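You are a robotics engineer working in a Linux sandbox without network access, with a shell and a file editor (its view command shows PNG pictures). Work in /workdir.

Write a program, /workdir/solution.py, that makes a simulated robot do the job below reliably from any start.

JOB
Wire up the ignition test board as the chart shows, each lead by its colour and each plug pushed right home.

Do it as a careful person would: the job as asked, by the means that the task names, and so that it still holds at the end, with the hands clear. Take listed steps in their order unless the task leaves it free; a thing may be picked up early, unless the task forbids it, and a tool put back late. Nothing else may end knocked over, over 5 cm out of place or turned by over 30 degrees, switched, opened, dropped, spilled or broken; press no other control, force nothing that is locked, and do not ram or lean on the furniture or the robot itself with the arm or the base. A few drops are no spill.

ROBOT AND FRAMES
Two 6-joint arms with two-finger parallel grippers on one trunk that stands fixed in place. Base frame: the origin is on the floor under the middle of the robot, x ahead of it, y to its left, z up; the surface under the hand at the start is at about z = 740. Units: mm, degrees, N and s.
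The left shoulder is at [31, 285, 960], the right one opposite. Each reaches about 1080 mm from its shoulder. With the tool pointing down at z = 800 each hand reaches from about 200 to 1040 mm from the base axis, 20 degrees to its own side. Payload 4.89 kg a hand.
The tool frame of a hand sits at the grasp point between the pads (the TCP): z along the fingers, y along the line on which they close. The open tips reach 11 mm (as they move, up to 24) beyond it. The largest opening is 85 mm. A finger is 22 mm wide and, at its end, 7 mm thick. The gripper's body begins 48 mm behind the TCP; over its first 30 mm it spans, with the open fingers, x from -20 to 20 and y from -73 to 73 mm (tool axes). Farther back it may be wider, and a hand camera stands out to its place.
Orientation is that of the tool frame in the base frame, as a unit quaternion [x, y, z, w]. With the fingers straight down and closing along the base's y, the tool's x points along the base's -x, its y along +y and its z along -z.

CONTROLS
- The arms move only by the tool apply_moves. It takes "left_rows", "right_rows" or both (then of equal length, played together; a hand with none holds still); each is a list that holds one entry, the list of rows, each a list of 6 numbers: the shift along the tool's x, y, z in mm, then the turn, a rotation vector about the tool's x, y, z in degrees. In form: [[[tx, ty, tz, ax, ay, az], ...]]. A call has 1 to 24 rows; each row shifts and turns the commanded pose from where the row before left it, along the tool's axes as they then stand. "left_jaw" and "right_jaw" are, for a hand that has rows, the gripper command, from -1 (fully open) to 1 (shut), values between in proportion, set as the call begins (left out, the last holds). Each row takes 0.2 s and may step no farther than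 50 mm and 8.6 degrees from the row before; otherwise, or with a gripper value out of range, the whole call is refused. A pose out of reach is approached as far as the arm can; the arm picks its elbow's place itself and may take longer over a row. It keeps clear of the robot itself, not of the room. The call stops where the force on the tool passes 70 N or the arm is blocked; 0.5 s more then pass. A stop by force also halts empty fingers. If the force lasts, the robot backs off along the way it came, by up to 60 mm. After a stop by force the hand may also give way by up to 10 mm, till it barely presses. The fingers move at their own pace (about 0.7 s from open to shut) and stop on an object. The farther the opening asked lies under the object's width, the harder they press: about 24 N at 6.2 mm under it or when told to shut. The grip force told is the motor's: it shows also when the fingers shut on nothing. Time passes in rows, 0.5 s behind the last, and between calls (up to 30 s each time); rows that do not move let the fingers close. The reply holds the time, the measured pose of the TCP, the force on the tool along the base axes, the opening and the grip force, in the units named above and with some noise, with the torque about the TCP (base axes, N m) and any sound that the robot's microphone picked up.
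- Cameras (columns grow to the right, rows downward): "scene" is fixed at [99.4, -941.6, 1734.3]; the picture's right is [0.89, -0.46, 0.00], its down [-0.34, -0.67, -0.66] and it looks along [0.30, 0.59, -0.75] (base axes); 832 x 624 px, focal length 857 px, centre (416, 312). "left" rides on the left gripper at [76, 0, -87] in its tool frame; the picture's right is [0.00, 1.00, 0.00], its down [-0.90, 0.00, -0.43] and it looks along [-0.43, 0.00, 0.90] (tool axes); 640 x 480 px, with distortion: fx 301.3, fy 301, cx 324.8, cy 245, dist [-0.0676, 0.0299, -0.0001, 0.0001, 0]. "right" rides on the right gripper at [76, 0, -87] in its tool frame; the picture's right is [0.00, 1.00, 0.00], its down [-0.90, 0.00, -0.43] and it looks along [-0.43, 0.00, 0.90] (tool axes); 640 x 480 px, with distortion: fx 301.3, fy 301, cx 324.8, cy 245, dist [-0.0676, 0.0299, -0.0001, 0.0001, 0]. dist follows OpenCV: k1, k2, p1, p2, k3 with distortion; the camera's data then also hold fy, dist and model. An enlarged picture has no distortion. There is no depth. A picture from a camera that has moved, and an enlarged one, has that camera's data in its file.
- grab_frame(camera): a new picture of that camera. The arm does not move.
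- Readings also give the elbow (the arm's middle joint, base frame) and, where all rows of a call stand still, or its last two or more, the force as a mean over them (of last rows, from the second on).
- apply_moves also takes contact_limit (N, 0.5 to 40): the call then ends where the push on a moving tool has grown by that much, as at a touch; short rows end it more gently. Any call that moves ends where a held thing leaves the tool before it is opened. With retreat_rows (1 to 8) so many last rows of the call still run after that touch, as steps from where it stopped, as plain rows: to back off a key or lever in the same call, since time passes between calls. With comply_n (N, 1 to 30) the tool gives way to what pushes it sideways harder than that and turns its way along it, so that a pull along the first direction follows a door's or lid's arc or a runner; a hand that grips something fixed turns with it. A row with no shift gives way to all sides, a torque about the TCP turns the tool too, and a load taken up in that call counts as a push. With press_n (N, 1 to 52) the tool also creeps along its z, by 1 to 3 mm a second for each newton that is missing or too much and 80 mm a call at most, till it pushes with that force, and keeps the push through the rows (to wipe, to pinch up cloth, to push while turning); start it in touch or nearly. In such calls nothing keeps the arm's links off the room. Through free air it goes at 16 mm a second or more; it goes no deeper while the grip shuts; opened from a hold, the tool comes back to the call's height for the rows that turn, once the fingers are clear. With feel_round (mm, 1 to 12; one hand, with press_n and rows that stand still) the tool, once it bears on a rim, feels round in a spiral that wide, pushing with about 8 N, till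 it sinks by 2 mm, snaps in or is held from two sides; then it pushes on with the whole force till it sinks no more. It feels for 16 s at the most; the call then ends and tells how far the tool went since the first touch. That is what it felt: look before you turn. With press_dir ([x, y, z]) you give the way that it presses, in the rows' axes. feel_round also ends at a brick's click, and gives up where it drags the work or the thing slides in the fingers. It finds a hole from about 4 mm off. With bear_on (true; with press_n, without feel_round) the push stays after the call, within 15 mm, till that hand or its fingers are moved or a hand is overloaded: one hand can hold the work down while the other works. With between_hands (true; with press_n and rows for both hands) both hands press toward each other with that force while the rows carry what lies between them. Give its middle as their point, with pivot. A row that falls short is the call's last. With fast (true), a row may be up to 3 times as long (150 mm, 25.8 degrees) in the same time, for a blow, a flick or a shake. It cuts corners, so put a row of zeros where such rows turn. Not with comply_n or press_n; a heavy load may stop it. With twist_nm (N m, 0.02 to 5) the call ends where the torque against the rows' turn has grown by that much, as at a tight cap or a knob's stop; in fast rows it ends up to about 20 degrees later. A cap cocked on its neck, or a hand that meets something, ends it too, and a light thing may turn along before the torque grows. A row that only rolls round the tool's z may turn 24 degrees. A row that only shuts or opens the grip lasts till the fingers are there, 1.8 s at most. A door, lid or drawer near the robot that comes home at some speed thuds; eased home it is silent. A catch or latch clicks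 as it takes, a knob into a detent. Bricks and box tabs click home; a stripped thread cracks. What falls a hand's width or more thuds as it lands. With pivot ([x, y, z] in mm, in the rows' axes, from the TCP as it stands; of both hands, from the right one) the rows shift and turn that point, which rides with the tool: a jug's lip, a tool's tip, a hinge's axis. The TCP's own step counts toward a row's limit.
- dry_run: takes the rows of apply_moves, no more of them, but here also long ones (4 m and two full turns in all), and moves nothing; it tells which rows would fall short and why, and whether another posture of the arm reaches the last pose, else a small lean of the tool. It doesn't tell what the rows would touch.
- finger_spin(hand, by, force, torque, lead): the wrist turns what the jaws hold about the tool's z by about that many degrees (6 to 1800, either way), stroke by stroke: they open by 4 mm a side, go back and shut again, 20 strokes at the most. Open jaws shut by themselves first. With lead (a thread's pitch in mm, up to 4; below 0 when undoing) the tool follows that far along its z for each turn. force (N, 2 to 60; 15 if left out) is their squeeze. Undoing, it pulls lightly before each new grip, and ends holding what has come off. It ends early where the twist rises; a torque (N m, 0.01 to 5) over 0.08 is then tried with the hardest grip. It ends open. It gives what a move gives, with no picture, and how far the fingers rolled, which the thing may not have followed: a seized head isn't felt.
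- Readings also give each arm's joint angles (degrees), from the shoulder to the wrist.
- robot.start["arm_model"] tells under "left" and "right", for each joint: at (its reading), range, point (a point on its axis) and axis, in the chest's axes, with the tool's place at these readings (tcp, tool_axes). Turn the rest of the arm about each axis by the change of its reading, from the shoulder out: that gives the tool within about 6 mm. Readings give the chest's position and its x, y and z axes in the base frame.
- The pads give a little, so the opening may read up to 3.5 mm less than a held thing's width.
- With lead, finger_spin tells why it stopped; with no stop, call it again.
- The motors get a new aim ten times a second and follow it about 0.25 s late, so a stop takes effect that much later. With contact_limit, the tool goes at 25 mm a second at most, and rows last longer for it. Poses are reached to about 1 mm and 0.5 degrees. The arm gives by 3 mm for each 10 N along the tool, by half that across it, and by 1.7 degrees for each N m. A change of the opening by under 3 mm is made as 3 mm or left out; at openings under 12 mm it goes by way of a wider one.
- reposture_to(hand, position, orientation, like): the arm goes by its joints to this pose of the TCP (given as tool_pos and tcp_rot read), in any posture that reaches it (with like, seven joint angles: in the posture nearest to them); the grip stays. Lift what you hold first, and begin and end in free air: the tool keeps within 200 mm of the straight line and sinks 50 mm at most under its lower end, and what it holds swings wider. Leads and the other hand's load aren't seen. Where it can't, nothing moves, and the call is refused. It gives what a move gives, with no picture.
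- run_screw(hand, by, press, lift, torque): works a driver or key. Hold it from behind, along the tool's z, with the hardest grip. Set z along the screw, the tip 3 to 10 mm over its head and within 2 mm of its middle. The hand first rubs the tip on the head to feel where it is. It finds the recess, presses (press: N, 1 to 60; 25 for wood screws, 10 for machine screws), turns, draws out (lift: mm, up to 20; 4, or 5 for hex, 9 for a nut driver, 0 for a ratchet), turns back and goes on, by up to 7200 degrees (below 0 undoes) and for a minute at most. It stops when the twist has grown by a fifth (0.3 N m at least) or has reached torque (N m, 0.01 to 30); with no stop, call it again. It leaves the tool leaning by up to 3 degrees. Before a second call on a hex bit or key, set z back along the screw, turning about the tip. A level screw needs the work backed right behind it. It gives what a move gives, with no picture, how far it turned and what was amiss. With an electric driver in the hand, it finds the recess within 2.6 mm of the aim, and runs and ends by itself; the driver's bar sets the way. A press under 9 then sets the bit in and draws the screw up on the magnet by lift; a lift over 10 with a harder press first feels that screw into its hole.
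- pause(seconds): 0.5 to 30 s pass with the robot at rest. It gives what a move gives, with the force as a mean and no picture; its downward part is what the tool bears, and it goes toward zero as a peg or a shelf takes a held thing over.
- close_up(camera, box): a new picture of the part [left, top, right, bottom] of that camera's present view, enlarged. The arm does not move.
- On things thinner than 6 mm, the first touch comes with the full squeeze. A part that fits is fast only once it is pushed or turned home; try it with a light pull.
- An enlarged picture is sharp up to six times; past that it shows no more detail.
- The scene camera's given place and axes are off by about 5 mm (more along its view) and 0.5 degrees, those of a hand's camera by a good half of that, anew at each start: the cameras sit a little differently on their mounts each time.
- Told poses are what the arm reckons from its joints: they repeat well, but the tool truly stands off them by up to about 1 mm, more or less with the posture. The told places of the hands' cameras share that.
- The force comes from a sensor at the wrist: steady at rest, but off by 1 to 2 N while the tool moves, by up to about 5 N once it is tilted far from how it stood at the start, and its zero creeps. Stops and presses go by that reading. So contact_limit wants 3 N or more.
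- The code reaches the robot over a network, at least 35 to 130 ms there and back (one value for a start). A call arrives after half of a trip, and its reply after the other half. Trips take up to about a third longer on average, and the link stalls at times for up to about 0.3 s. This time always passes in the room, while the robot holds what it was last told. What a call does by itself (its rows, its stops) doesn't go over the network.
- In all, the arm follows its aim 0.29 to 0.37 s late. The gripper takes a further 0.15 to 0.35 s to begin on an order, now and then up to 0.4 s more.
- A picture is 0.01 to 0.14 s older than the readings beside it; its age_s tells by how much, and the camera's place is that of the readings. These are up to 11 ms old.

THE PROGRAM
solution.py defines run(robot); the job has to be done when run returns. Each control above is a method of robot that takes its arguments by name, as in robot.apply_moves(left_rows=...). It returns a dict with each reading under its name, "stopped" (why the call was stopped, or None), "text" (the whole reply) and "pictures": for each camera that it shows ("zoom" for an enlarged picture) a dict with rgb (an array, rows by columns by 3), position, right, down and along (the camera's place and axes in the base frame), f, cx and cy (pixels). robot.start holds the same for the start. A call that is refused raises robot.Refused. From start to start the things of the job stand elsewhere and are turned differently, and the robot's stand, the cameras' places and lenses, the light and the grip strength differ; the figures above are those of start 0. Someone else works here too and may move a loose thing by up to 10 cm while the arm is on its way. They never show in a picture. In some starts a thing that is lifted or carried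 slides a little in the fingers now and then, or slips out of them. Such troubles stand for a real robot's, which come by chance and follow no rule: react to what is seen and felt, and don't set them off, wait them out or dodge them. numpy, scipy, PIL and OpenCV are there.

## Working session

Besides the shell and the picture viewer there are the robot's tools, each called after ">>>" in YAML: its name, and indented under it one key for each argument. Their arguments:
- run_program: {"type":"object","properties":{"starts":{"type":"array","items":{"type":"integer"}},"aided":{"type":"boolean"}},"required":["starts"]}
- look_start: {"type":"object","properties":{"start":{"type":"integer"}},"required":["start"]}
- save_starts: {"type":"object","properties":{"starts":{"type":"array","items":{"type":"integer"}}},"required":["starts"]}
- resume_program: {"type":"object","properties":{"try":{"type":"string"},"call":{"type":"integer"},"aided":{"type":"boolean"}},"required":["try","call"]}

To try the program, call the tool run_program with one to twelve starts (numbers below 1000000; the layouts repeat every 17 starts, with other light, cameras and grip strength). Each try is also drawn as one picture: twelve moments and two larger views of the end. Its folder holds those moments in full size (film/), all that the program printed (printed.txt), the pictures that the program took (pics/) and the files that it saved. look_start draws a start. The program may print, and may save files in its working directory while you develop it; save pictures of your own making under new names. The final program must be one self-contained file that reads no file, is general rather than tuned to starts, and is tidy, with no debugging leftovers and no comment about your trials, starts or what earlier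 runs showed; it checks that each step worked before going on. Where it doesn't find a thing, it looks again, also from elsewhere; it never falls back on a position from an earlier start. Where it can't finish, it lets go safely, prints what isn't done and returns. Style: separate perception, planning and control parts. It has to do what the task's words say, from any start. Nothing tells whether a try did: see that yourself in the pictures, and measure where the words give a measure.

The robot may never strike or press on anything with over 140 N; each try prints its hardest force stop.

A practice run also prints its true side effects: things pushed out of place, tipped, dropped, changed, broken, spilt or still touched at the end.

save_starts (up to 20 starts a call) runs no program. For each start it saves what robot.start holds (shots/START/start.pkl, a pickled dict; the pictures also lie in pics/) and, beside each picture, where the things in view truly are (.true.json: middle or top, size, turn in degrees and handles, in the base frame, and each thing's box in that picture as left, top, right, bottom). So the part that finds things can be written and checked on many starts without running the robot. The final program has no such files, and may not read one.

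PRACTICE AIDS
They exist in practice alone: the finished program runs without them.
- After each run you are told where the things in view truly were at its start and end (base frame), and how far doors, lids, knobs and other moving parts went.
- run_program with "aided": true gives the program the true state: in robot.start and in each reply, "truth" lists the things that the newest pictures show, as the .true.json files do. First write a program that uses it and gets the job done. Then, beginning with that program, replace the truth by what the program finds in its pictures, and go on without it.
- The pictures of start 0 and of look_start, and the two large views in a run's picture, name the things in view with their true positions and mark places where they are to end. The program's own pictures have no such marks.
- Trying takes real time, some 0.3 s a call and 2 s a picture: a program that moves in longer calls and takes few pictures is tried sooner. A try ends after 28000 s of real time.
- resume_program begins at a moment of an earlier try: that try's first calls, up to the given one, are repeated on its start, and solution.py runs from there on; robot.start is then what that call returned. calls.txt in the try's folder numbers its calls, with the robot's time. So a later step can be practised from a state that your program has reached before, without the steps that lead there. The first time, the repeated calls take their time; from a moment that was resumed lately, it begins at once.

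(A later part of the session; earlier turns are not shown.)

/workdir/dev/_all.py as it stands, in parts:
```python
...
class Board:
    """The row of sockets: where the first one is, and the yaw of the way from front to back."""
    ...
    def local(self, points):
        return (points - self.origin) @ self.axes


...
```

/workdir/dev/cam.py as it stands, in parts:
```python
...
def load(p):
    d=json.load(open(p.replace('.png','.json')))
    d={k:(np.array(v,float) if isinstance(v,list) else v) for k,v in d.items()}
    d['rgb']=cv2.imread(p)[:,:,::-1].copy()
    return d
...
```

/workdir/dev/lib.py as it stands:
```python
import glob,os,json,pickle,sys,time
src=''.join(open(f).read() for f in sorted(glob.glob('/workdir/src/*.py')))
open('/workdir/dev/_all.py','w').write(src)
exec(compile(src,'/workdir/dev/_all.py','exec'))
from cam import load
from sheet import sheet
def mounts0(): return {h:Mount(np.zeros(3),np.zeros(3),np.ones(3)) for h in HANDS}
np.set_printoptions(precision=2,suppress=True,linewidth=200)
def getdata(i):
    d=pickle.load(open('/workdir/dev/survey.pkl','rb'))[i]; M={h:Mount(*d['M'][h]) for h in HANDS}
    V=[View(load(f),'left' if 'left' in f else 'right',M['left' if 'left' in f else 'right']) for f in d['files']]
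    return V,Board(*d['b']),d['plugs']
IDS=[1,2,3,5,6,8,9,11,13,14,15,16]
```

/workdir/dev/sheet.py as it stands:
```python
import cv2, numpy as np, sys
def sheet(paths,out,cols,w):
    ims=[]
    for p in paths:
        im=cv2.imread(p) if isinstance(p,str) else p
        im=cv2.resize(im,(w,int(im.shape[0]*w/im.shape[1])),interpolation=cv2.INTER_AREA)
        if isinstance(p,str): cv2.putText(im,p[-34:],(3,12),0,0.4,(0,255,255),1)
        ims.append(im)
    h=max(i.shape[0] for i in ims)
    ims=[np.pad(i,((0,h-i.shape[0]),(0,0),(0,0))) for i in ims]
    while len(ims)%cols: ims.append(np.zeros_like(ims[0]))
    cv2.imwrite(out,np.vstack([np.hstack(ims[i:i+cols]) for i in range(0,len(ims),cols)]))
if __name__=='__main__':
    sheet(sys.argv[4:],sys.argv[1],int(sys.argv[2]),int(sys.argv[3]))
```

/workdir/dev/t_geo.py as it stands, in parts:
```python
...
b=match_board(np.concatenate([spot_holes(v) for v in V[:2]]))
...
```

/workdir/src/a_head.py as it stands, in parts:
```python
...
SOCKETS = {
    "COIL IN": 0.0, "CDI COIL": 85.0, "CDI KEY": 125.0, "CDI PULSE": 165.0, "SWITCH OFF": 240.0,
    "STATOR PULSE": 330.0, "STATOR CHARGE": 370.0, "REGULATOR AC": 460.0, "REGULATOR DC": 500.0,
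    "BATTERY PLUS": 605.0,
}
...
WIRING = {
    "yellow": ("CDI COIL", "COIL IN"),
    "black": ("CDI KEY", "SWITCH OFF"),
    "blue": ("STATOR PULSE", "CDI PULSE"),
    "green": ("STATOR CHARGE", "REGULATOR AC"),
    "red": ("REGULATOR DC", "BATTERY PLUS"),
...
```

View /workdir/dev/s1.png

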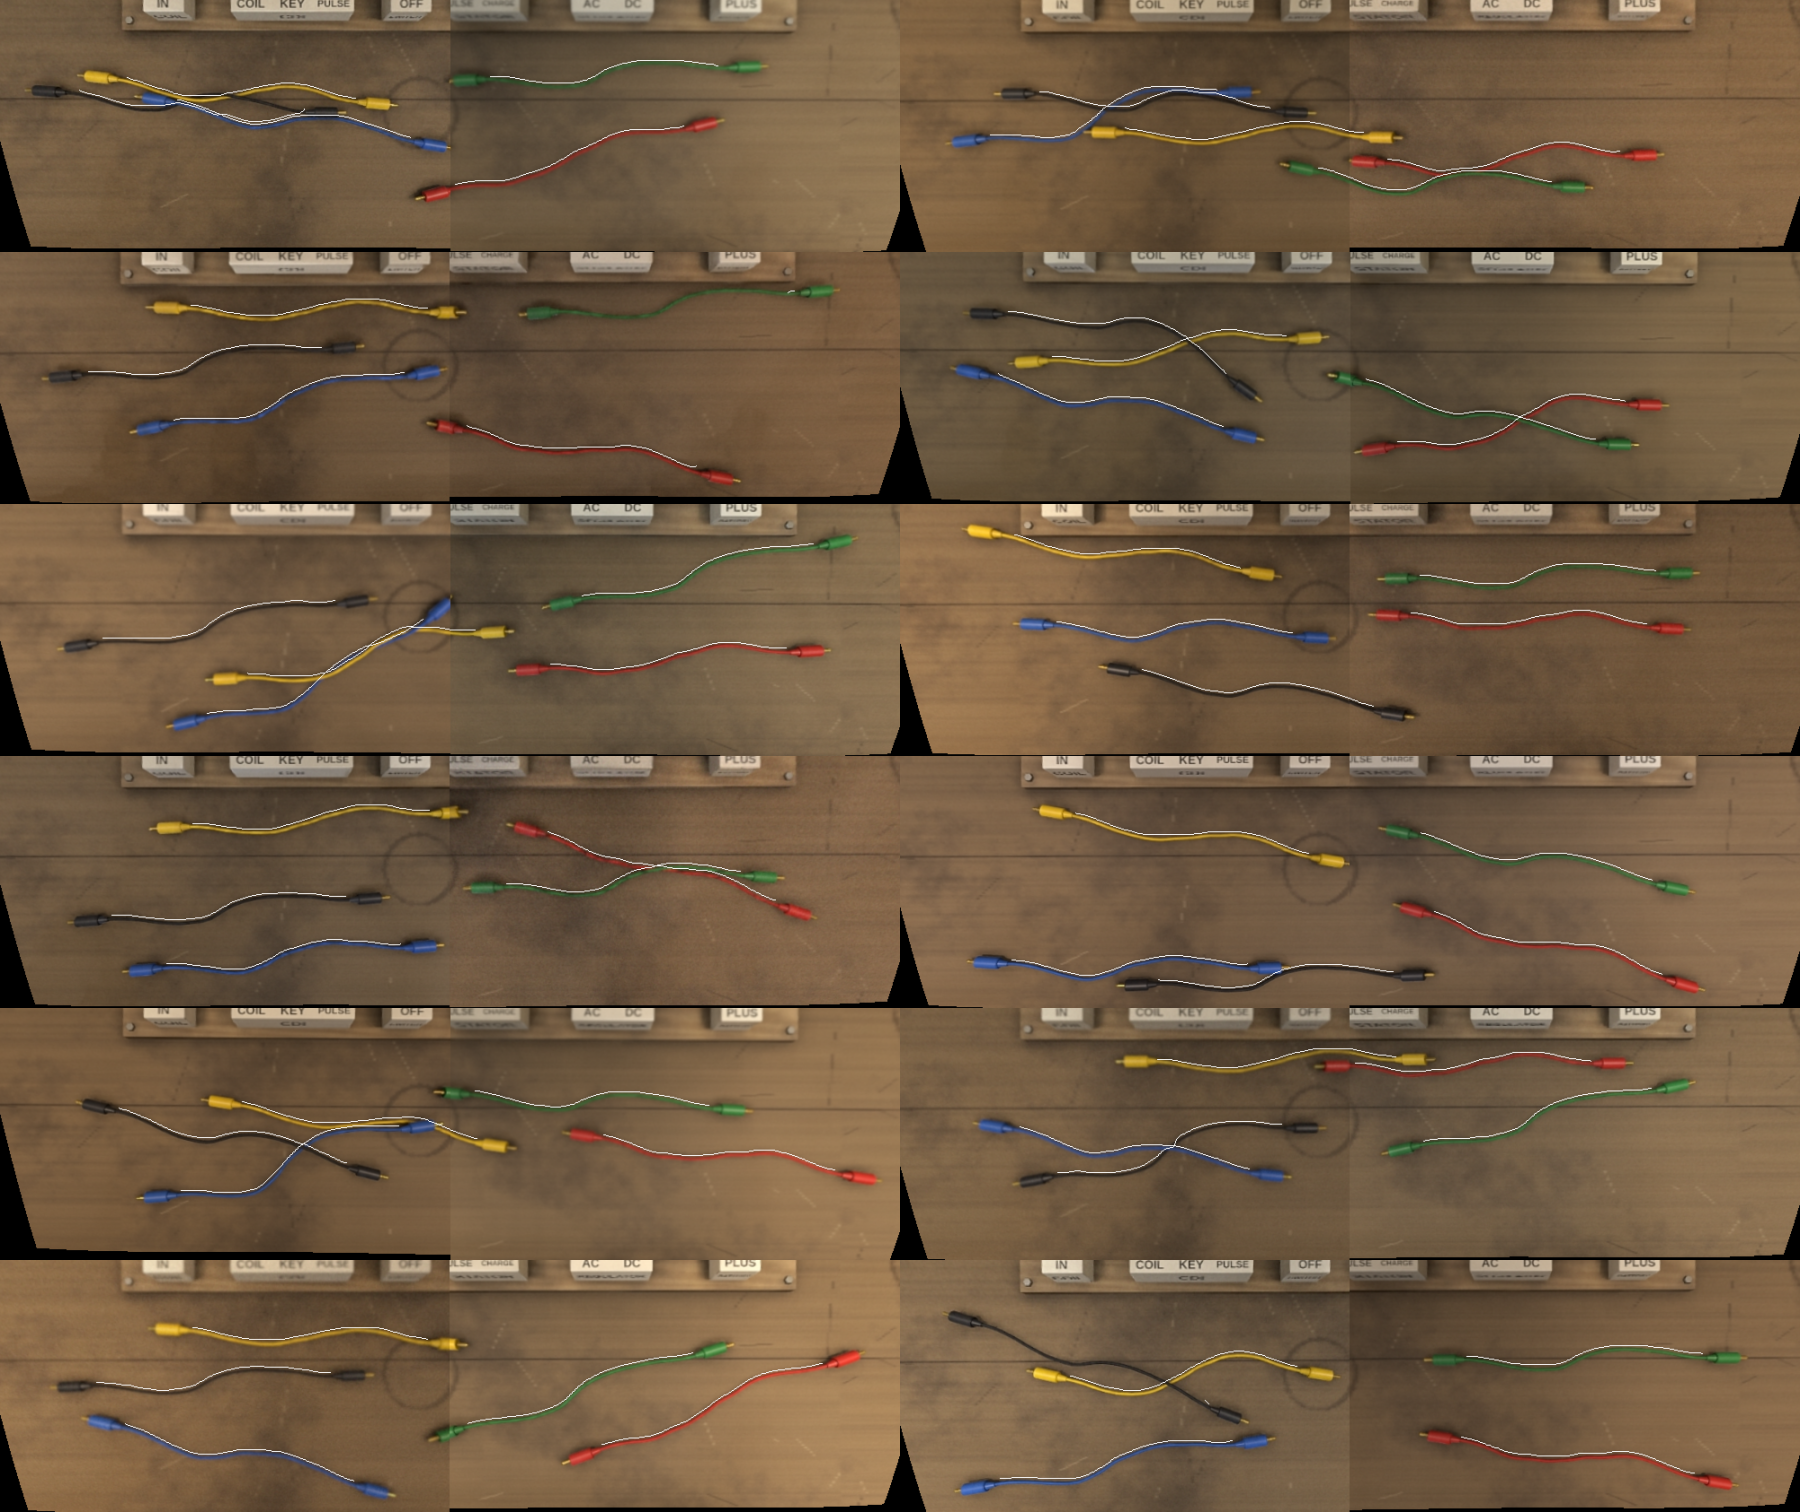

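View /workdir/start0/pics/000_scene.png

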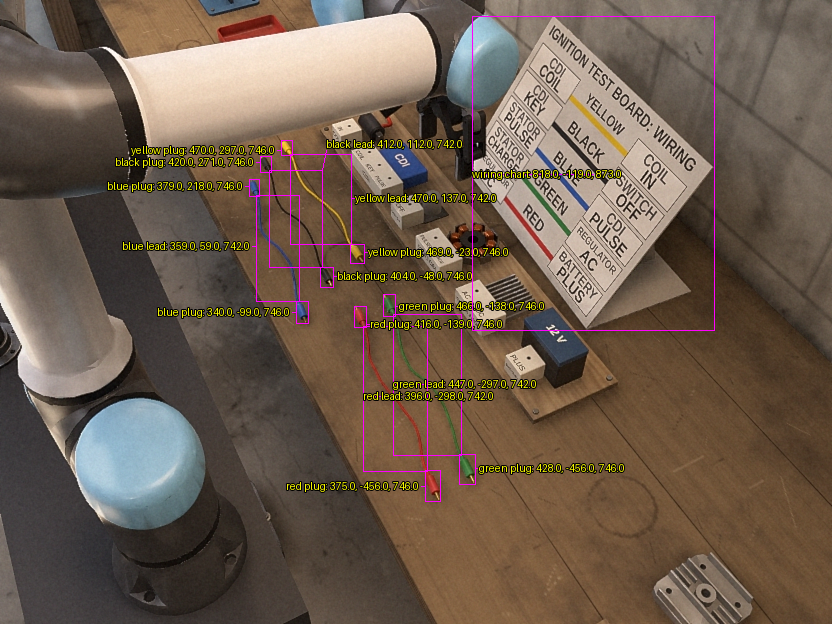

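```bash
cd /workdir && ls runs/005_start0 runs/005_start0/pics runs/005_start0/film runs/004_start0/pics; cat runs/005_start0/calls.txt | cut -c1-150 | tail -30; cat dev/cam.py dev/mkdata.py
```

```text
runs/004_start0/pics:
000_left.json
000_left.png
000_right.json
000_right.png
000_scene.json
000_scene.png
005_left.json
005_left.png
006_zoom.json
006_zoom.png
013_left.json
013_left.png
014_zoom.json
014_zoom.png
016_left.json
016_left.png
017_zoom.json
017_zoom.png
022_left.json
022_left.png
023_zoom.json
023_zoom.png
024_scene.json
024_scene.png
027_right.json
027_right.png
028_zoom.json
028_zoom.png
039_right.json
039_right.png
040_zoom.json
040_zoom.png
051_right.json
051_right.png
052_zoom.json
052_zoom.png
062_right.json
062_right.png
063_zoom.json
063_zoom.png
064_left.json
064_left.png
065_zoom.json
065_zoom.png
069_left.json
069_left.png
070_zoom.json
070_zoom.png
071_right.json
071_right.png
072_zoom.json
072_zoom.png
073_scene.json
073_scene.png

runs/005_start0:
calls.txt
film
film.png
pics
printed.txt
solution.py

runs/005_start0/film:
00_0s.png
01_6s.png
02_12s.png
03_24s.png
04_30s.png
05_36s.png
06_42s.png
07_47s.png
08_53s.png
09_65s.png
10_70s.png
11_72s.png

runs/005_start0/pics:
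031_zoom.json
031_zoom.png
032_zoom.json
032_zoom.png
037_zoom.json
037_zoom.png
038_zoom.json
038_zoom.png
043_zoom.json
043_zoom.png
044_zoom.json
044_zoom.png
048_zoom.json
048_zoom.png
049_zoom.json
049_zoom.png
054_zoom.json
054_zoom.png
055_zoom.json
055_zoom.png
060_zoom.json
060_zoom.png
061_zoom.json
061_zoom.png
072_zoom.json
072_zoom.png
073_zoom.json
073_zoom.png
081_zoom.json
081_zoom.png
082_zoom.json
082_zoom.png
090_zoom.json
090_zoom.png
091_zoom.json
091_zoom.png
096_zoom.json
096_zoom.png
097_zoom.json
097_zoom.png
098_left.json
098_left.png
099_right.json
099_right.png
57 52.5 s pause
58 53.4 s apply_moves
59 54.5 s pause
60 55.4 s apply_moves
61 56.5 s pause
62 56.6 s close_up
63 56.6 s close_up
64 57.5 s apply_moves
65 58.6 s pause
66 59.5 s apply_moves
67 60.6 s pause
68 61.5 s apply_moves
69 62.6 s pause
70 62.6 s close_up
71 62.7 s close_up
72 63.6 s apply_moves
73 64.7 s pause
74 65.6 s apply_moves
75 66.7 s pause
76 67.6 s apply_moves
77 68.7 s pause
78 68.7 s close_up
79 68.8 s close_up
80 69.7 s apply_moves
81 71.0 s apply_moves
82 72.1 s apply_moves
83 72.2 s close_up
84 72.3 s close_up
85 72.4 s grab_frame
86 72.5 s grab_frame
import json,cv2,numpy as np
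def load(p):
    d=json.load(open(p.replace('.png','.json')))
    d={k:(np.array(v,float) if isinstance(v,list) else v) for k,v in d.items()}
    d['rgb']=cv2.imread(p)[:,:,::-1].copy()
    return d
def K(c): return np.array([[c['f'],0,c['cx']],[0,c.get('fy',c['f']),c['cy']],[0,0,1]])
def rays(c,uv):
    uv=np.asarray(uv,float).reshape(-1,1,2)
    n=cv2.undistortPointsIter(uv,K(c),c.get('dist',np.zeros(5)),None,None,(3,30,1e-9)).reshape(-1,2) if hasattr(cv2,'undistortPointsIter') else cv2.undistortPoints(uv,K(c),c.get('dist',np.zeros(5))).reshape(-1,2)
    d=n[:,:1]*c['right']+n[:,1:]*c['down']+c['along']
    return d/np.linalg.norm(d,axis=1,keepdims=True)
def onz(c,uv,z):
    d=rays(c,uv); return c['position']+d*((z-c['position'][2])/d[:,2:])
def proj(c,P):
    q=(np.asarray(P,float).reshape(-1,3)-c['position'])@np.c_[c['right'],c['down'],c['along']]
    return cv2.projectPoints(q,np.zeros(3),np.zeros(3),K(c),c.get('dist',np.zeros(5)))[0].reshape(-1,2)
def tri(obs):
    A=np.zeros((3,3));b=np.zeros(3)
    for c,uv in obs:
        d=rays(c,uv)[0];M=np.eye(3)-np.outer(d,d);A+=M;b+=M@c['position']
    return np.linalg.solve(A,b)
from lib import *
D={}
for d in sorted(glob.glob('../runs/006_start*')):
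    i=int(d.split('start')[1]); M=mounts0(); V=[]
    for f in sorted(glob.glob(d+'/pics/*_left.png')+glob.glob(d+'/pics/*_right.png')):
        h='left' if 'left' in f else 'right'; V.append(View(load(f),h,M[h]))
    b=match_board(np.concatenate([spot_holes(v) for v in V[2:4]]))
    for r in (12,4): b,c=calibrate(V,b,M,r)
    th=json.load(open(f'../shots/{i}/pics/000_scene.true.json'))['things']
    for c in HANDS: th+=json.load(open(f'../shots/{i}/pics/000_{c}.true.json'))['things']
    P={}
    for t in th:
        if 'plug' in t['name']: P[(t['name'].split()[0],tuple(t['centre']))]=t
    plugs=[]
    for (col,c),t in P.items():
        o=[np.array(k[1]) for k in P if k[0]==col and k[1]!=c][0]; ax=heading(t['yaw']+90); c=np.array(c)
        if ax@(c-o)<0: ax=-ax
        plugs.append((col,c-6*ax,ax))
    D[i]=dict(files=sorted(glob.glob(d+'/pics/*_left.png')+glob.glob(d+'/pics/*_right.png')),M={h:(M[h].shift,M[h].turn,M[h].white) for h in HANDS},b=(b.origin,b.yaw),plugs=plugs)
pickle.dump(D,open('survey.pkl','wb'))
```

```bash
cd /workdir && python dev/sheet.py dev/s1.png 3 600 runs/005_start0/film/11_72s.png runs/005_start0/pics/098_left.png runs/005_start0/pics/099_right.png runs/005_start0/pics/031_zoom.png runs/005_start0/pics/032_zoom.png runs/004_start0/pics/024_scene.png runs/004_start0/pics/005_left.png runs/004_start0/pics/013_left.png runs/004_start0/pics/022_left.png; cat runs/005_start0/solution.py | tail -30
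```

```text
    return np.c_[x,np.cross(z,x),z]
def look(b,h,P,half=22):
    p,R=b.pose(h); pos=p+R@[76,0,-87]; A=R@np.array([[0,1,0],[-.903,0,-.43],[-.43,0,.903]]).T
    q=(np.array(P,float)-pos)@A
    u,v=324.8+301*q[0]/q[2],245+301*q[1]/q[2]; w=max(40,half*301/q[2])
    r=b.pic(h,[int(u-w*4/3),int(v-w),int(u+w*4/3),int(v+w)])
    for t in r.get('truth',[]):
        if t['name']=='yellow plug' and t['centre'][2]>760: print('   ',t)
def run(robot):
    b=R0(robot); Z=np.array([0,0,1.]); a=50
    R2=np.c_[-np.sin(np.radians(a))*np.array([1,0,0])-np.cos(np.radians(a))*Z,[0,1,0],np.cos(np.radians(a))*np.array([1,0,0])-np.sin(np.radians(a))*Z]
    tip=np.array([12.13,-0.16,43.45])
    b.cmd['left']=(np.array([584.1,164.4,788])-R2@tip,R2)
    S=np.array([581.8,164.8,784])
    for off in ([1.5,0,0],[0,1.5,0],[-1.5,0,0],[1,0,0],[0,1,0],[0,0,0]):
        b.go('left',S+off+[0,0,2]-R2@tip,R2)
        t=S+off+[0,0,-3]-R2@tip
        r=b.go('left',t,R2,contact_limit=4,step=1)
        print('OFF',off,'tipz',(np.array(r['left_tool_pos'])+R2@tip).round(1))
        look(b,'left',S+[0,0,10]);look(b,'right',S+[0,0,10])
        b.go('left',S+off+[0,0,2]-R2@tip,R2)
    for z in (0,-2,-4,-6,-8,-10,-12,-14,-16,-18):
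        r=b.go('left',S+[0,0,z]-R2@tip,R2)
        print([l for l in r['text'].split('\n') if not l.startswith(('left','right','chest','time'))])
        r=robot.pause(seconds=0.5); print(z,r['left_ft_force'],r['left_moment'],(np.array(r['left_tool_pos'])+R2@tip).round(1))
        if z in(-6,-12,-18): look(b,'right',S+[0,0,10]);look(b,'left',S+[0,0,10])
    b.go('left',b.cmd['left'][0]+[0,0,5],R2)
    b.go('left',b.cmd['left'][0],R2,jaw=0.45)
    b.go('left',b.cmd['left'][0]-60*R2[:,2],R2)
    look(b,'left',S+[0,0,15]);look(b,'right',S+[0,0,20]);b.pic('left');b.pic('right')
```

View /workdir/dev/s1.png

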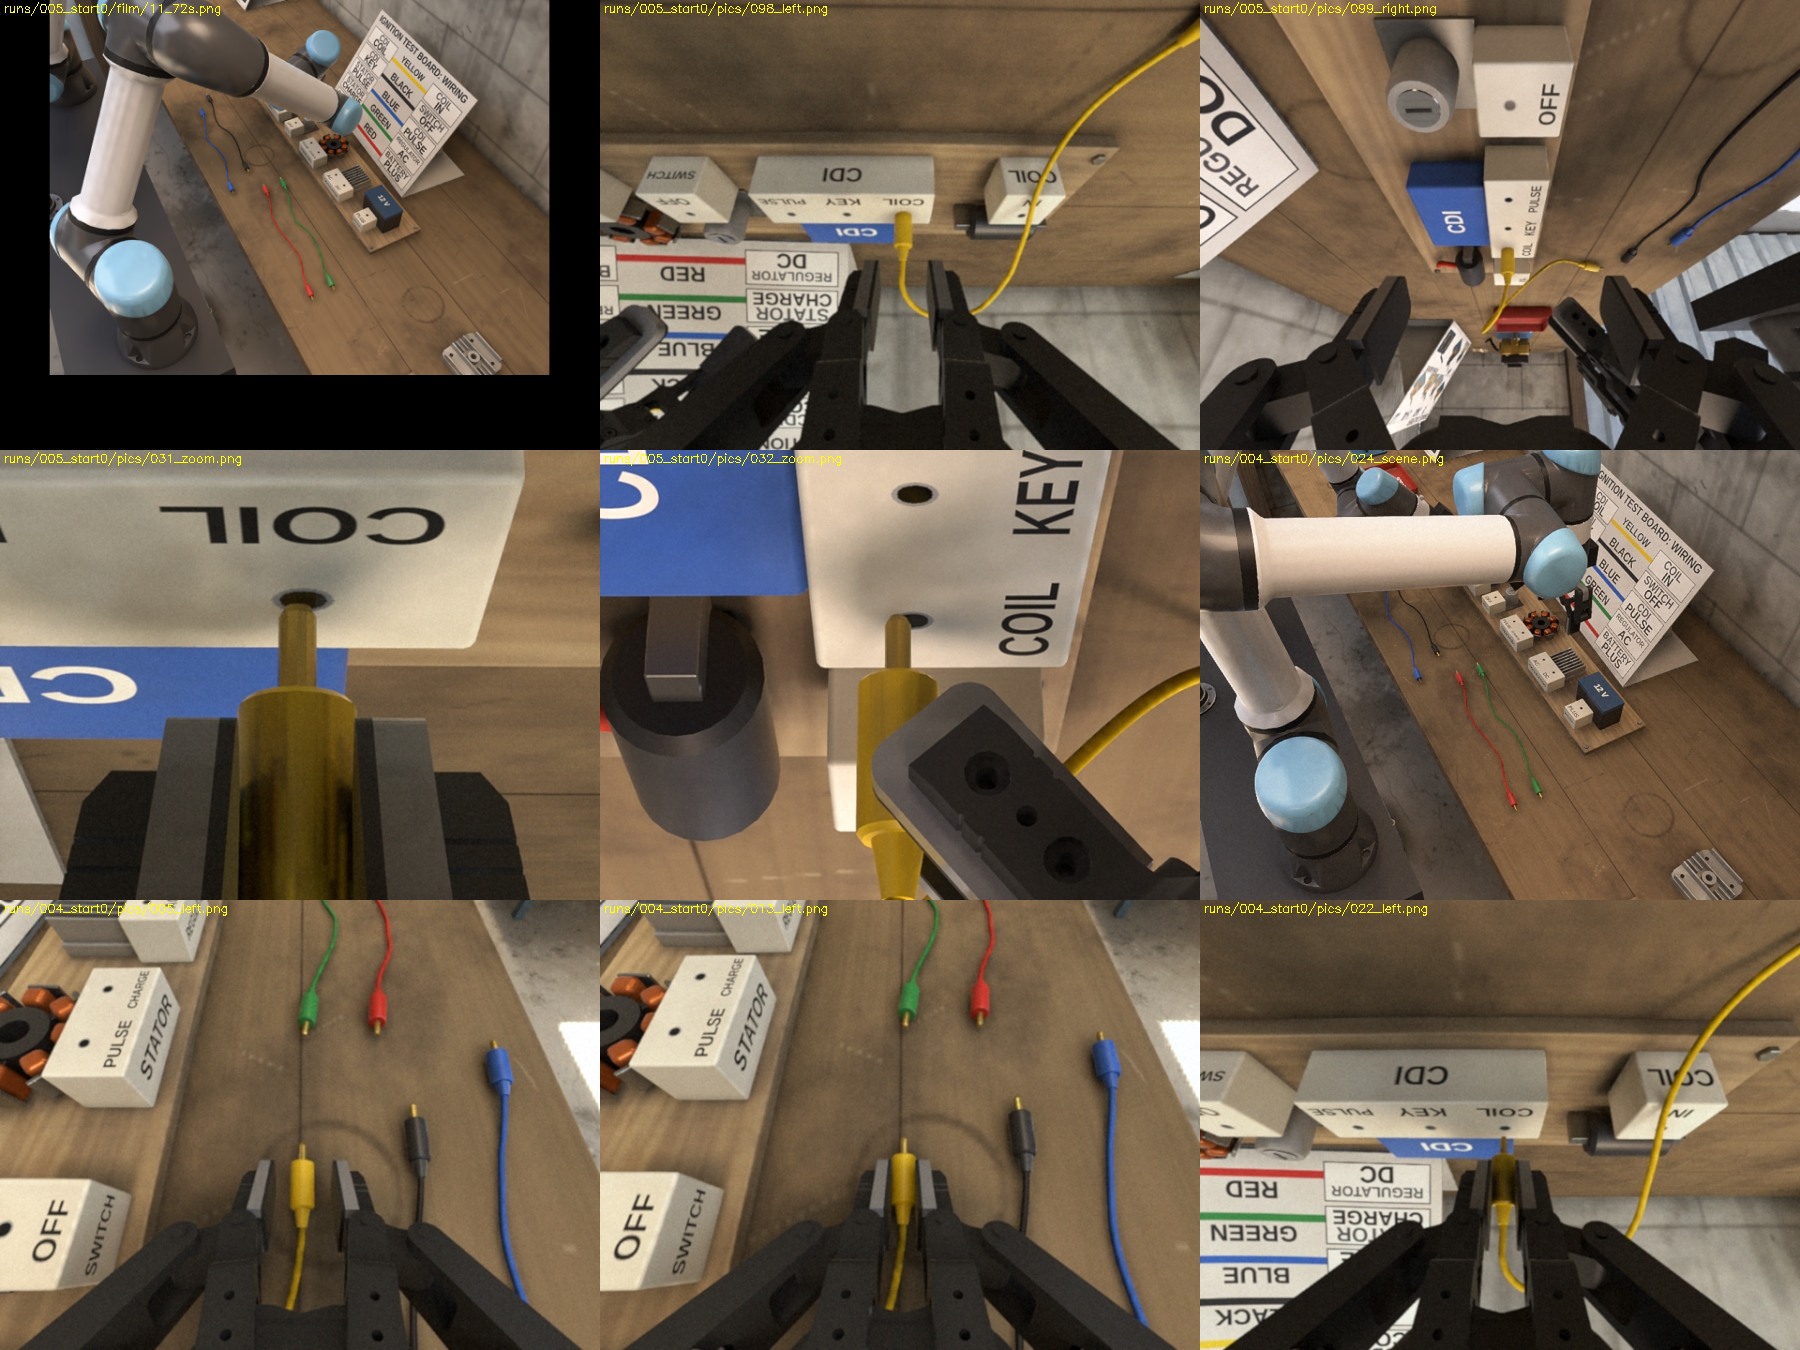

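```bash
cd /workdir/dev && cat ../runs/005_start0/printed.txt | tail -52 | cut -c1-200 | grep -v "^left t" | head -40; python - <<'E'
import json
d=json.load(open('../shots/0/pics/000_scene.true.json'))
for t in d['things'][:30]: print(t)
E
```

```text
OFF [0, 1, 0] tipz [582.  165.2 782. ]
    {'name': 'yellow plug', 'centre': [581.0, 165.0, 801.0], 'size': [12.0, 12.0, 36.0], 'yaw': -179.0, 'tilt': 1, 'foot_top_z': [783.0, 819.0]}
    {'name': 'yellow plug', 'centre': [581.0, 165.0, 801.0], 'size': [12.0, 12.0, 36.0], 'yaw': -179.0, 'tilt': 1, 'foot_top_z': [783.0, 819.0]}
OFF [0, 0, 0] tipz [582.  165.2 781.6]
    {'name': 'yellow plug', 'centre': [581.0, 165.0, 801.0], 'size': [12.0, 12.0, 36.0], 'yaw': -179.0, 'tilt': 1, 'foot_top_z': [783.0, 819.0]}
    {'name': 'yellow plug', 'centre': [581.0, 165.0, 801.0], 'size': [12.0, 12.0, 36.0], 'yaw': -179.0, 'tilt': 1, 'foot_top_z': [783.0, 819.0]}
[]
0 [-0.8, 0.6, 3.6] [-0.03, 0.27, -0.07] [581.9 165.2 784.1]
[]
-2 [-0.3, 0.6, 4.0] [-0.03, 0.21, -0.07] [582.  165.1 781.9]
[]
-4 [0.0, 0.6, 6.9] [-0.06, 0.2, -0.09] [582.3 165.1 781.1]
[]
-6 [-0.4, 1.6, 9.3] [-0.08, 0.22, -0.11] [582.2 165.1 779.6]
    {'name': 'yellow plug', 'centre': [581.0, 165.0, 799.0], 'size': [12.0, 12.0, 36.0], 'yaw': -179.0, 'tilt': 1, 'foot_top_z': [781.0, 817.0]}
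    {'name': 'yellow plug', 'centre': [581.0, 165.0, 799.0], 'size': [12.0, 12.0, 36.0], 'yaw': -179.0, 'tilt': 1, 'foot_top_z': [781.0, 817.0]}
[]
-8 [-0.4, 1.6, 9.3] [-0.07, 0.23, -0.11] [582.1 165.1 778. ]
[]
-10 [-0.9, 2.1, 12.7] [-0.08, 0.15, -0.12] [581.9 164.9 777. ]
[]
-12 [-0.7, 2.3, 15.3] [-0.07, 0.11, -0.11] [581.9 165.  776.4]
    {'name': 'yellow plug', 'centre': [581.0, 165.0, 796.0], 'size': [12.0, 12.0, 36.0], 'yaw': -179.0, 'tilt': 1, 'foot_top_z': [778.0, 814.0]}
    {'name': 'yellow plug', 'centre': [581.0, 165.0, 796.0], 'size': [12.0, 12.0, 36.0], 'yaw': -179.0, 'tilt': 1, 'foot_top_z': [778.0, 814.0]}
[]
-14 [-0.7, 2.4, 18.1] [-0.07, 0.1, -0.12] [581.8 164.8 775.7]
['heard: snap']
-16 [-1.2, 1.8, 13.3] [-0.04, 0.11, -0.07] [581.8 164.7 771.8]
[]
-18 [-1.7, 2.4, 15.6] [-0.05, 0.05, -0.08] [581.7 164.7 771.8]
    {'name': 'yellow plug', 'centre': [581.0, 165.0, 791.0], 'size': [12.0, 12.0, 36.0], 'yaw': -179.0, 'tilt': 1, 'foot_top_z': [773.0, 809.0]}
    {'name': 'yellow plug', 'centre': [581.0, 165.0, 791.0], 'size': [12.0, 12.0, 36.0], 'yaw': -179.0, 'tilt': 1, 'foot_top_z': [773.0, 809.0]}
    {'name': 'yellow plug', 'centre': [581.0, 165.0, 791.0], 'size': [12.0, 12.0, 36.0], 'yaw': -179.0, 'tilt': 1, 'foot_top_z': [773.0, 809.0]}
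    {'name': 'yellow plug', 'centre': [581.0, 165.0, 791.0], 'size': [12.0, 12.0, 36.0], 'yaw': -179.0, 'tilt': 1, 'foot_top_z': [773.0, 809.0]}
{'name': 'yellow lead', 'centre': [470.0, 137.0, 742.0], 'corners': [[470.0, 272.0, 746.0], [469.0, 2.0, 746.0], [469.0, 2.0, 746.0], [470.0, 272.0, 746.0]], 'top_z': 746.0, 'box': [290, 154, 351, 244]}
{'name': 'yellow plug', 'centre': [470.0, 297.0, 746.0], 'size': [12.0, 12.0, 36.0], 'yaw': 180.0, 'tilt': 90, 'foot_top_z': [740.0, 752.0], 'box': [281, 140, 292, 155]}
{'name': 'yellow plug', 'centre': [469.0, -23.0, 746.0], 'size': [12.0, 12.0, 36.0], 'yaw': 180.0, 'tilt': 90, 'foot_top_z': [740.0, 752.0], 'box': [350, 244, 364, 263]}
{'name': 'black lead', 'centre': [412.0, 112.0, 742.0], 'corners': [[419.0, 246.0, 746.0], [405.0, -23.0, 746.0], [405.0, -23.0, 746.0], [419.0, 246.0, 746.0]], 'top_z': 746.0, 'box': [269, 170, 322, 267]}
{'name': 'black plug', 'centre': [420.0, 271.0, 746.0], 'size': [12.0, 12.0, 36.0], 'yaw': 177.0, 'tilt': 90, 'foot_top_z': [740.0, 752.0], 'box': [260, 156, 271, 172]}
{'name': 'black plug', 'centre': [404.0, -48.0, 746.0], 'size': [12.0, 12.0, 36.0], 'yaw': 177.0, 'tilt': 90, 'foot_top_z': [740.0, 752.0], 'box': [320, 267, 333, 287]}
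{'name': 'blue lead', 'centre': [359.0, 59.0, 742.0], 'corners': [[343.0, -75.0, 746.0], [343.0, -75.0, 746.0], [376.0, 193.0, 746.0], [376.0, 193.0, 746.0]], 'top_z': 746.0, 'box': [256, 195, 299, 301]}
{'name': 'blue plug', 'centre': [379.0, 218.0, 746.0], 'size': [12.0, 12.0, 36.0], 'yaw': 173.0, 'tilt': 90, 'foot_top_z': [740.0, 752.0], 'box': [249, 179, 259, 196]}
{'name': 'blue plug', 'centre': [340.0, -99.0, 746.0], 'size': [12.0, 12.0, 36.0], 'yaw': 173.0, 'tilt': 90, 'foot_top_z': [740.0, 752.0], 'box': [296, 301, 308, 323]}
{'name': 'green lead', 'centre': [447.0, -297.0, 742.0], 'corners': [[431.0, -431.0, 746.0], [431.0, -431.0, 746.0], [463.0, -163.0, 746.0], [463.0, -163.0, 746.0]], 'top_z': 746.0, 'box': [393, 314, 461, 455]}
{'name': 'green plug', 'centre': [466.0, -138.0, 746.0], 'size': [12.0, 12.0, 36.0], 'yaw': 173.0, 'tilt': 90, 'foot_top_z': [740.0, 752.0], 'box': [383, 294, 395, 316]}
{'name': 'green plug', 'centre': [428.0, -456.0, 746.0], 'size': [12.0, 12.0, 36.0], 'yaw': 173.0, 'tilt': 90, 'foot_top_z': [740.0, 752.0], 'box': [459, 454, 475, 484]}
{'name': 'red lead', 'centre': [396.0, -298.0, 742.0], 'corners': [[378.0, -432.0, 746.0], [378.0, -432.0, 746.0], [413.0, -164.0, 746.0], [413.0, -164.0, 746.0]], 'top_z': 746.0, 'box': [363, 326, 427, 471]}
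{'name': 'red plug', 'centre': [416.0, -139.0, 746.0], 'size': [12.0, 12.0, 36.0], 'yaw': 173.0, 'tilt': 90, 'foot_top_z': [740.0, 752.0], 'box': [354, 306, 366, 327]}
{'name': 'red plug', 'centre': [375.0, -456.0, 746.0], 'size': [12.0, 12.0, 36.0], 'yaw': 173.0, 'tilt': 90, 'foot_top_z': [740.0, 752.0], 'box': [425, 470, 440, 501]}
{'name': 'wiring chart', 'centre': [818.0, -119.0, 873.0], 'size': [420.0, 193.0, 265.0], 'yaw': -94.0, 'tilt': 0, 'foot_top_z': [740.0, 1005.0], 'box': [472, 16, 714, 330]}
```

```bash
cd /workdir/dev && cat t_geo.py | head -30; python - <<'E'
from lib import *
for i in IDS:
    d=pickle.load(open('/workdir/dev/survey.pkl','rb'))[i]; b=Board(*d['b'])
    line=f'{i:2d} {b.origin.round()} '
    for col,S in WIRING.items():
        P=[(b.local(c),a@b.axes) for k,c,a in d['plugs'] if k==col]; P.sort(key=lambda p:p[0][0])
        line+=f'\n   {col:6s} '+' '.join(f'({p[0][0]:4.0f},{p[0][1]:4.0f})' for p in P)+'  '
        for k in (0,1):
            A,B=P[k],P[1-k]
            for s in sorted(S,key=SOCKETS.get):
                r=B[0][:2]-[SOCKETS[s],0]; D=np.linalg.norm(r); r2=r*min(1,200/D)
                phi=np.degrees(np.arctan2(r[0],-r[1]))*(1 if k==0 else -1)
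                ok=r2[1]<-110 and phi>15 and D>140 and A[0][1]<-85
                line+=f' | D{D:3.0f} v{r2[1]:4.0f} phi{phi:4.0f} {"OK" if ok else "  "}'
    print(line)
E
```

```text
from lib import *
M=mounts0();V=[]
for f in sorted(glob.glob('../runs/003_start0/pics/*_left.png')+glob.glob('../runs/003_start0/pics/*_right.png')):
    h='left' if 'left' in f else 'right'; V.append(View(load(f),h,M[h]))
b=match_board(np.concatenate([spot_holes(v) for v in V[:2]]))
for r in (12,4): b,c=calibrate(V,b,M,r)
print(b)
boxes=[(-20,20,-28,12,12,45),(65,185,-28,12,12,45),(220,260,-28,12,12,45),(310,390,-28,12,12,45),(440,520,-28,12,12,45),(585,625,-28,12,12,45),
(-42,647,-41,79,0,12),(-32,32,18,44,12,42),(85,165,12,62,12,38),(222,258,14,52,12,50),(312,388,12,84,12,36),(456,504,12,62,12,40),(568,642,14,60,12,72)]
out=[]
pics=[(V[2],),(V[5],),(V[7],),(V[8],)]
for n in('004_start0/pics/005_left','004_start0/pics/016_left','004_start0/pics/027_right','004_start0/pics/022_left'):
    h=n.split('_')[-1]; pics.append((View(load('../runs/'+n+'.png'),h,M[h]),))
for v, in pics:
    im=cv2.resize(v.rgb[:,:,::-1].astype(np.uint8),None,fx=1.5,fy=1.5,interpolation=cv2.INTER_CUBIC)
    for u0,u1,v0,v1,z0,z1 in boxes:
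        C=np.array([[u,w,z-45] for u in(u0,u1) for w in(v0,v1) for z in(z0,z1)],float)@b.axes.T+b.origin
        for i in range(8):
            for k in(1,2,4):
                if not i&k:
                    P=np.linspace(C[i],C[i|k],40); P=P[((P-v.position)@v.axes[:,2])>30]; p=v.project(P); p=p[v.shows(p)]
                    if len(p)>1: cv2.polylines(im,[(p*1.5+.25).round().astype(np.int32)],False,(0,255,0),1)
    out.append(im[:520])
sheet([out[i] for i in(0,2,3,5,6,7)],'s1.png',2,960)
 1 [483. 301. 784.] 
   yellow ( -87, -88) ( 218,-117)   | D247 v -94 phi  62    | D177 v-117 phi  49 OK | D124 v -88 phi  45    | D194 v -88 phi  63   
   black  (-144,-104) ( 162,-126)   | D132 v-126 phi  16    | D148 v-126 phi -32    | D289 v -72 phi  69    | D398 v -52 phi  75   
   blue   ( -24,-113) ( 280,-162)   | D199 v-162 phi  35 OK | D170 v-162 phi -17    | D220 v-102 phi  59    | D372 v -61 phi  72   
   green  ( 322, -90) ( 629, -75)   | D269 v -56 phi  74    | D185 v -75 phi  66    | D102 v -90 phi  28    | D165 v -90 phi  57   
   red    ( 284,-216) ( 582,-139)   | D161 v-139 phi  31 OK | D141 v-139 phi  -9    | D305 v-141 phi  45 OK | D387 v-111 phi  56 OK
 2 [480. 300. 783.] 
   yellow (  29,-144) ( 337,-152)   | D369 v -82 phi  66    | D294 v-103 phi  59    | D147 v-144 phi -11    | D155 v-144 phi  21 OK
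   black  ( -69,-102) ( 237,-123)   | D167 v-123 phi  42 OK | D123 v-123 phi  -1    | D219 v -93 phi  62    | D326 v -63 phi  72   
   blue   (-121,-153) ( 176,-102)   | D102 v-102 phi   6    | D185 v-102 phi -57    | D325 v -94 phi  62    | D477 v -64 phi  71   
   green  ( 244,-185) ( 546,-208)   | D272 v-153 phi  40 OK | D225 v-185 phi  22 OK | D224 v-165 phi  34 OK | D285 v-130 phi  49 OK
   red    ( 320,-179) ( 625,-174)   | D214 v-162 phi  36 OK | D175 v-174 phi   6    | D254 v-141 phi  45 OK | D337 v-106 phi  58   
 3 [480. 300. 783.] 
   yellow ( -11, -60) ( 297, -67)   | D305 v -44 phi  77    | D223 v -60 phi  72    | D 61 v -60 phi  10    | D113 v -60 phi  58   
   black  (-125,-135) ( 181,-105)   | D119 v-105 phi  28    | D121 v-105 phi -29    | D284 v -95 phi  62    | D389 v -69 phi  70   
   blue   ( -30,-192) ( 272,-133)   | D171 v-133 phi  39 OK | D145 v-133 phi -24    | D274 v-140 phi  46 OK | D408 v -94 phi  62   
   green  ( 401, -69) ( 709, -48)   | D343 v -28 phi  82    | D254 v -38 phi  79    | D 76 v -69 phi -24    | D 91 v -69 phi  40   
   red    ( 296,-193) ( 598,-253)   | D271 v-187 phi  21 OK | D253 v-200 phi  -2    | D281 v-137 phi  47 OK | D365 v-106 phi  58   
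 5 [482. 300. 784.] 
   yellow ( -54,-125) ( 251, -97)   | D269 v -72 phi  69    | D192 v -97 phi  60    | D136 v-125 phi  24    | D187 v-125 phi  48 OK
   black  (-105, -72) ( 183,-153)   | D164 v-153 phi  21    | D163 v-153 phi -20    | D241 v -60 phi  73    | D352 v -41 phi  78   
   blue   (-119,-136) ( 182,-204)   | D205 v-199 phi   5    | D252 v-162 phi -36    | D314 v -87 phi  64    | D469 v -58 phi  73   
   green  ( 296,-141) ( 597,-211)   | D310 v-136 phi  47 OK | D251 v-168 phi  33 OK | D160 v-141 phi  28 OK | D217 v-130 phi  49 OK
   red    ( 332,-218) ( 630,-167)   | D211 v-158 phi  38 OK | D169 v-167 phi   8    | D275 v-158 phi  38 OK | D350 v-125 phi  51 OK
 6 [482. 299. 784.] 
   yellow (  52,-195) ( 350,-143)   | D378 v -76 phi  68    | D301 v -95 phi  62    | D201 v-193 phi -15    | D197 v-195 phi  10   
   black  (-110,-158) ( 194,-110)   | D129 v-110 phi  32    | D119 v-110 phi -23    | D284 v-112 phi  56 OK | D384 v -82 phi  66   
   blue   (   9,-243) ( 285,-111)   | D164 v-111 phi  47 OK | D120 v-111 phi -22    | D289 v-168 phi  33 OK | D403 v-121 phi  53 OK
   green  ( 425,-110) ( 726, -42)   | D358 v -23 phi  83    | D269 v -31 phi  81    | D123 v-110 phi -27    | D115 v-110 phi  17   
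   red    ( 389,-184) ( 697,-162)   | D255 v-127 phi  51 OK | D186 v-162 phi  30 OK | D215 v-171 phi  31 OK | D284 v-130 phi  50 OK
 8 [480. 301. 784.] 
   yellow (-103, -30) ( 202, -77)   | D216 v -71 phi  69    | D140 v -77 phi  57    | D108 v -30 phi  74    | D191 v -30 phi  81   
   black  (  46,-182) ( 350,-233)   | D324 v-144 phi  44 OK | D258 v-181 phi  25 OK | D199 v-182 phi  23 OK | D266 v-137 phi  47 OK
   blue   ( -48,-131) ( 260,-148)   | D176 v-148 phi  33 OK | D163 v-148 phi -25    | D250 v-105 phi  58    | D400 v -66 phi  71   
   green  ( 357, -83) ( 665, -79)   | D305 v -52 phi  75    | D219 v -72 phi  69    | D 84 v -83 phi   9    | D133 v -83 phi  51   
   red    ( 346,-124) ( 654,-141)   | D209 v-135 phi  48 OK | D149 v-141 phi  19 OK | D197 v-124 phi  51 OK | D287 v -86 phi  64   
 9 [530. 199. 785.] 
   yellow (  -9, -78) ( 298, -63)   | D305 v -41 phi  78    | D222 v -57 phi  74    | D 78 v -78 phi   7    | D122 v -78 phi  50   
   black  ( -99,-180) ( 208,-157)   | D177 v-157 phi  28 OK | D160 v-157 phi -12    | D288 v-125 phi  51 OK | D384 v -94 phi  62   
   blue   ( -40,-234) ( 267,-210)   | D233 v-180 phi  26 OK | D219 v-192 phi -17    | D312 v-150 phi  41 OK | D438 v-107 phi  58   
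   green  ( 340,-146) ( 645,-135)   | D306 v -88 phi  64    | D229 v-118 phi  54 OK | D149 v-146 phi  12    | D189 v-146 phi  40 OK
   red    ( 387, -82) ( 682,-174)   | D252 v-138 phi  46    | D190 v-174 phi  24    | D140 v -82 phi  54    | D233 v -71 phi  69   
11 [480. 300. 784.] 
   yellow ( -27, -61) ( 276,-116)   | D299 v -77 phi  67    | D223 v-104 phi  59    | D 67 v -61 phi  24    | D128 v -61 phi  62   
   black  (  63,-252) ( 371,-243)   | D346 v-141 phi  45 OK | D276 v-176 phi  28 OK | D259 v-194 phi  14    | D308 v-164 phi  35 OK
   blue   (-100,-226) ( 208,-234)   | D238 v-197 phi  10    | D263 v-177 phi -28    | D348 v-130 phi  50 OK | D486 v -93 phi  62   
   green  ( 356, -85) ( 658,-148)   | D324 v -91 phi  63    | D248 v-120 phi  53 OK | D 86 v -85 phi   9    | D134 v -85 phi  51   
   red    ( 372,-170) ( 668,-254)   | D305 v-167 phi  34 OK | D262 v-194 phi  14    | D213 v-160 phi  37 OK | D289 v-118 phi  54 OK
13 [483. 300. 784.] 
   yellow (  48,-109) ( 352,-152)   | D384 v -79 phi  67    | D307 v -99 phi  60    | D119 v-109 phi -24    | D115 v-109 phi  19   
   black  ( -90,-115) ( 209,-183)   | D201 v-182 phi  24 OK | D186 v-183 phi -10    | D244 v -94 phi  62    | D350 v -66 phi  71   
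   blue   ( -22,-213) ( 265,-131)   | D165 v-131 phi  37 OK | D146 v-131 phi -26    | D283 v-150 phi  41 OK | D411 v-104 phi  59   
   green  ( 304, -94) ( 611,-110)   | D265 v -83 phi  65    | D187 v-110 phi  54    | D115 v -94 phi  35    | D183 v -94 phi  59   
   red    ( 449,-140) ( 753,-183)   | D312 v-117 phi  54 OK | D235 v-155 phi  39 OK | D149 v-140 phi  20 OK | D210 v-134 phi  48 OK
14 [480. 300. 783.] 
   yellow (  65, -58) ( 373, -58)   | D378 v -31 phi  81    | D294 v -39 phi  79    | D 87 v -58 phi -48    | D 61 v -58 phi  19   
   black  ( -48,-189) ( 249,-133)   | D182 v-133 phi  43 OK | D133 v-133 phi   4    | D256 v-147 phi  43 OK | D345 v-110 phi  57   
   blue   ( -92,-129) ( 211,-184)   | D190 v-184 phi  14    | D219 v-168 phi -33    | D288 v -90 phi  63    | D441 v -58 phi  73   
   green  ( 359,-156) ( 659, -89)   | D302 v -59 phi  73    | D218 v -81 phi  66    | D157 v-156 phi   4    | D186 v-156 phi  33 OK
   red    ( 283, -65) ( 590, -62)   | D109 v -62 phi  55    | D 64 v -62 phi -13    | D226 v -57 phi  73    | D328 v -39 phi  79   
15 [480. 300. 784.] 
   yellow ( -10, -77) ( 298, -94)   | D312 v -60 phi  73    | D233 v -80 phi  66    | D 77 v -77 phi   7    | D122 v -77 phi  51   
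   black  (-117,-139) ( 191,-128)   | D144 v-128 phi  27 OK | D137 v-128 phi -21    | D279 v -99 phi  60    | D383 v -72 phi  69   
   blue   ( -83,-179) ( 215,-254)   | D259 v-196 phi  11    | D279 v-182 phi -24    | D306 v-117 phi  54 OK | D450 v -79 phi  67   
   green  ( 298,-192) ( 591,-101)   | D243 v -83 phi  65    | D166 v-101 phi  52    | D205 v-187 phi  21 OK | D252 v-153 phi  40 OK
   red    ( 446,-218) ( 736,-112)   | D262 v -86 phi  65    | D173 v-112 phi  50 OK | D225 v-194 phi  14    | D270 v-162 phi  36 OK
16 [579. 249. 784.] 
   yellow ( -35,-124) ( 263,-124)   | D291 v -86 phi  65    | D217 v-115 phi  55 OK | D128 v-124 phi  16    | D172 v-124 phi  44 OK
   black  (-125, -62) ( 163,-169)   | D173 v-169 phi  13    | D186 v-169 phi -25    | D258 v -48 phi  76    | D371 v -33 phi  80   
   blue   (-113,-246) ( 191,-199)   | D201 v-198 phi   8    | D243 v-164 phi -35    | D371 v-133 phi  49 OK | D507 v -97 phi  61   
   green  ( 407,-111) ( 714,-111)   | D361 v -62 phi  72    | D277 v -80 phi  66    | D117 v-111 phi -18    | D123 v-111 phi  26   
   red    ( 400,-197) ( 704,-248)   | D322 v-155 phi  39 OK | D267 v-186 phi  22 OK | D221 v-178 phi  27 OK | D284 v-139 phi  46 OK
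```

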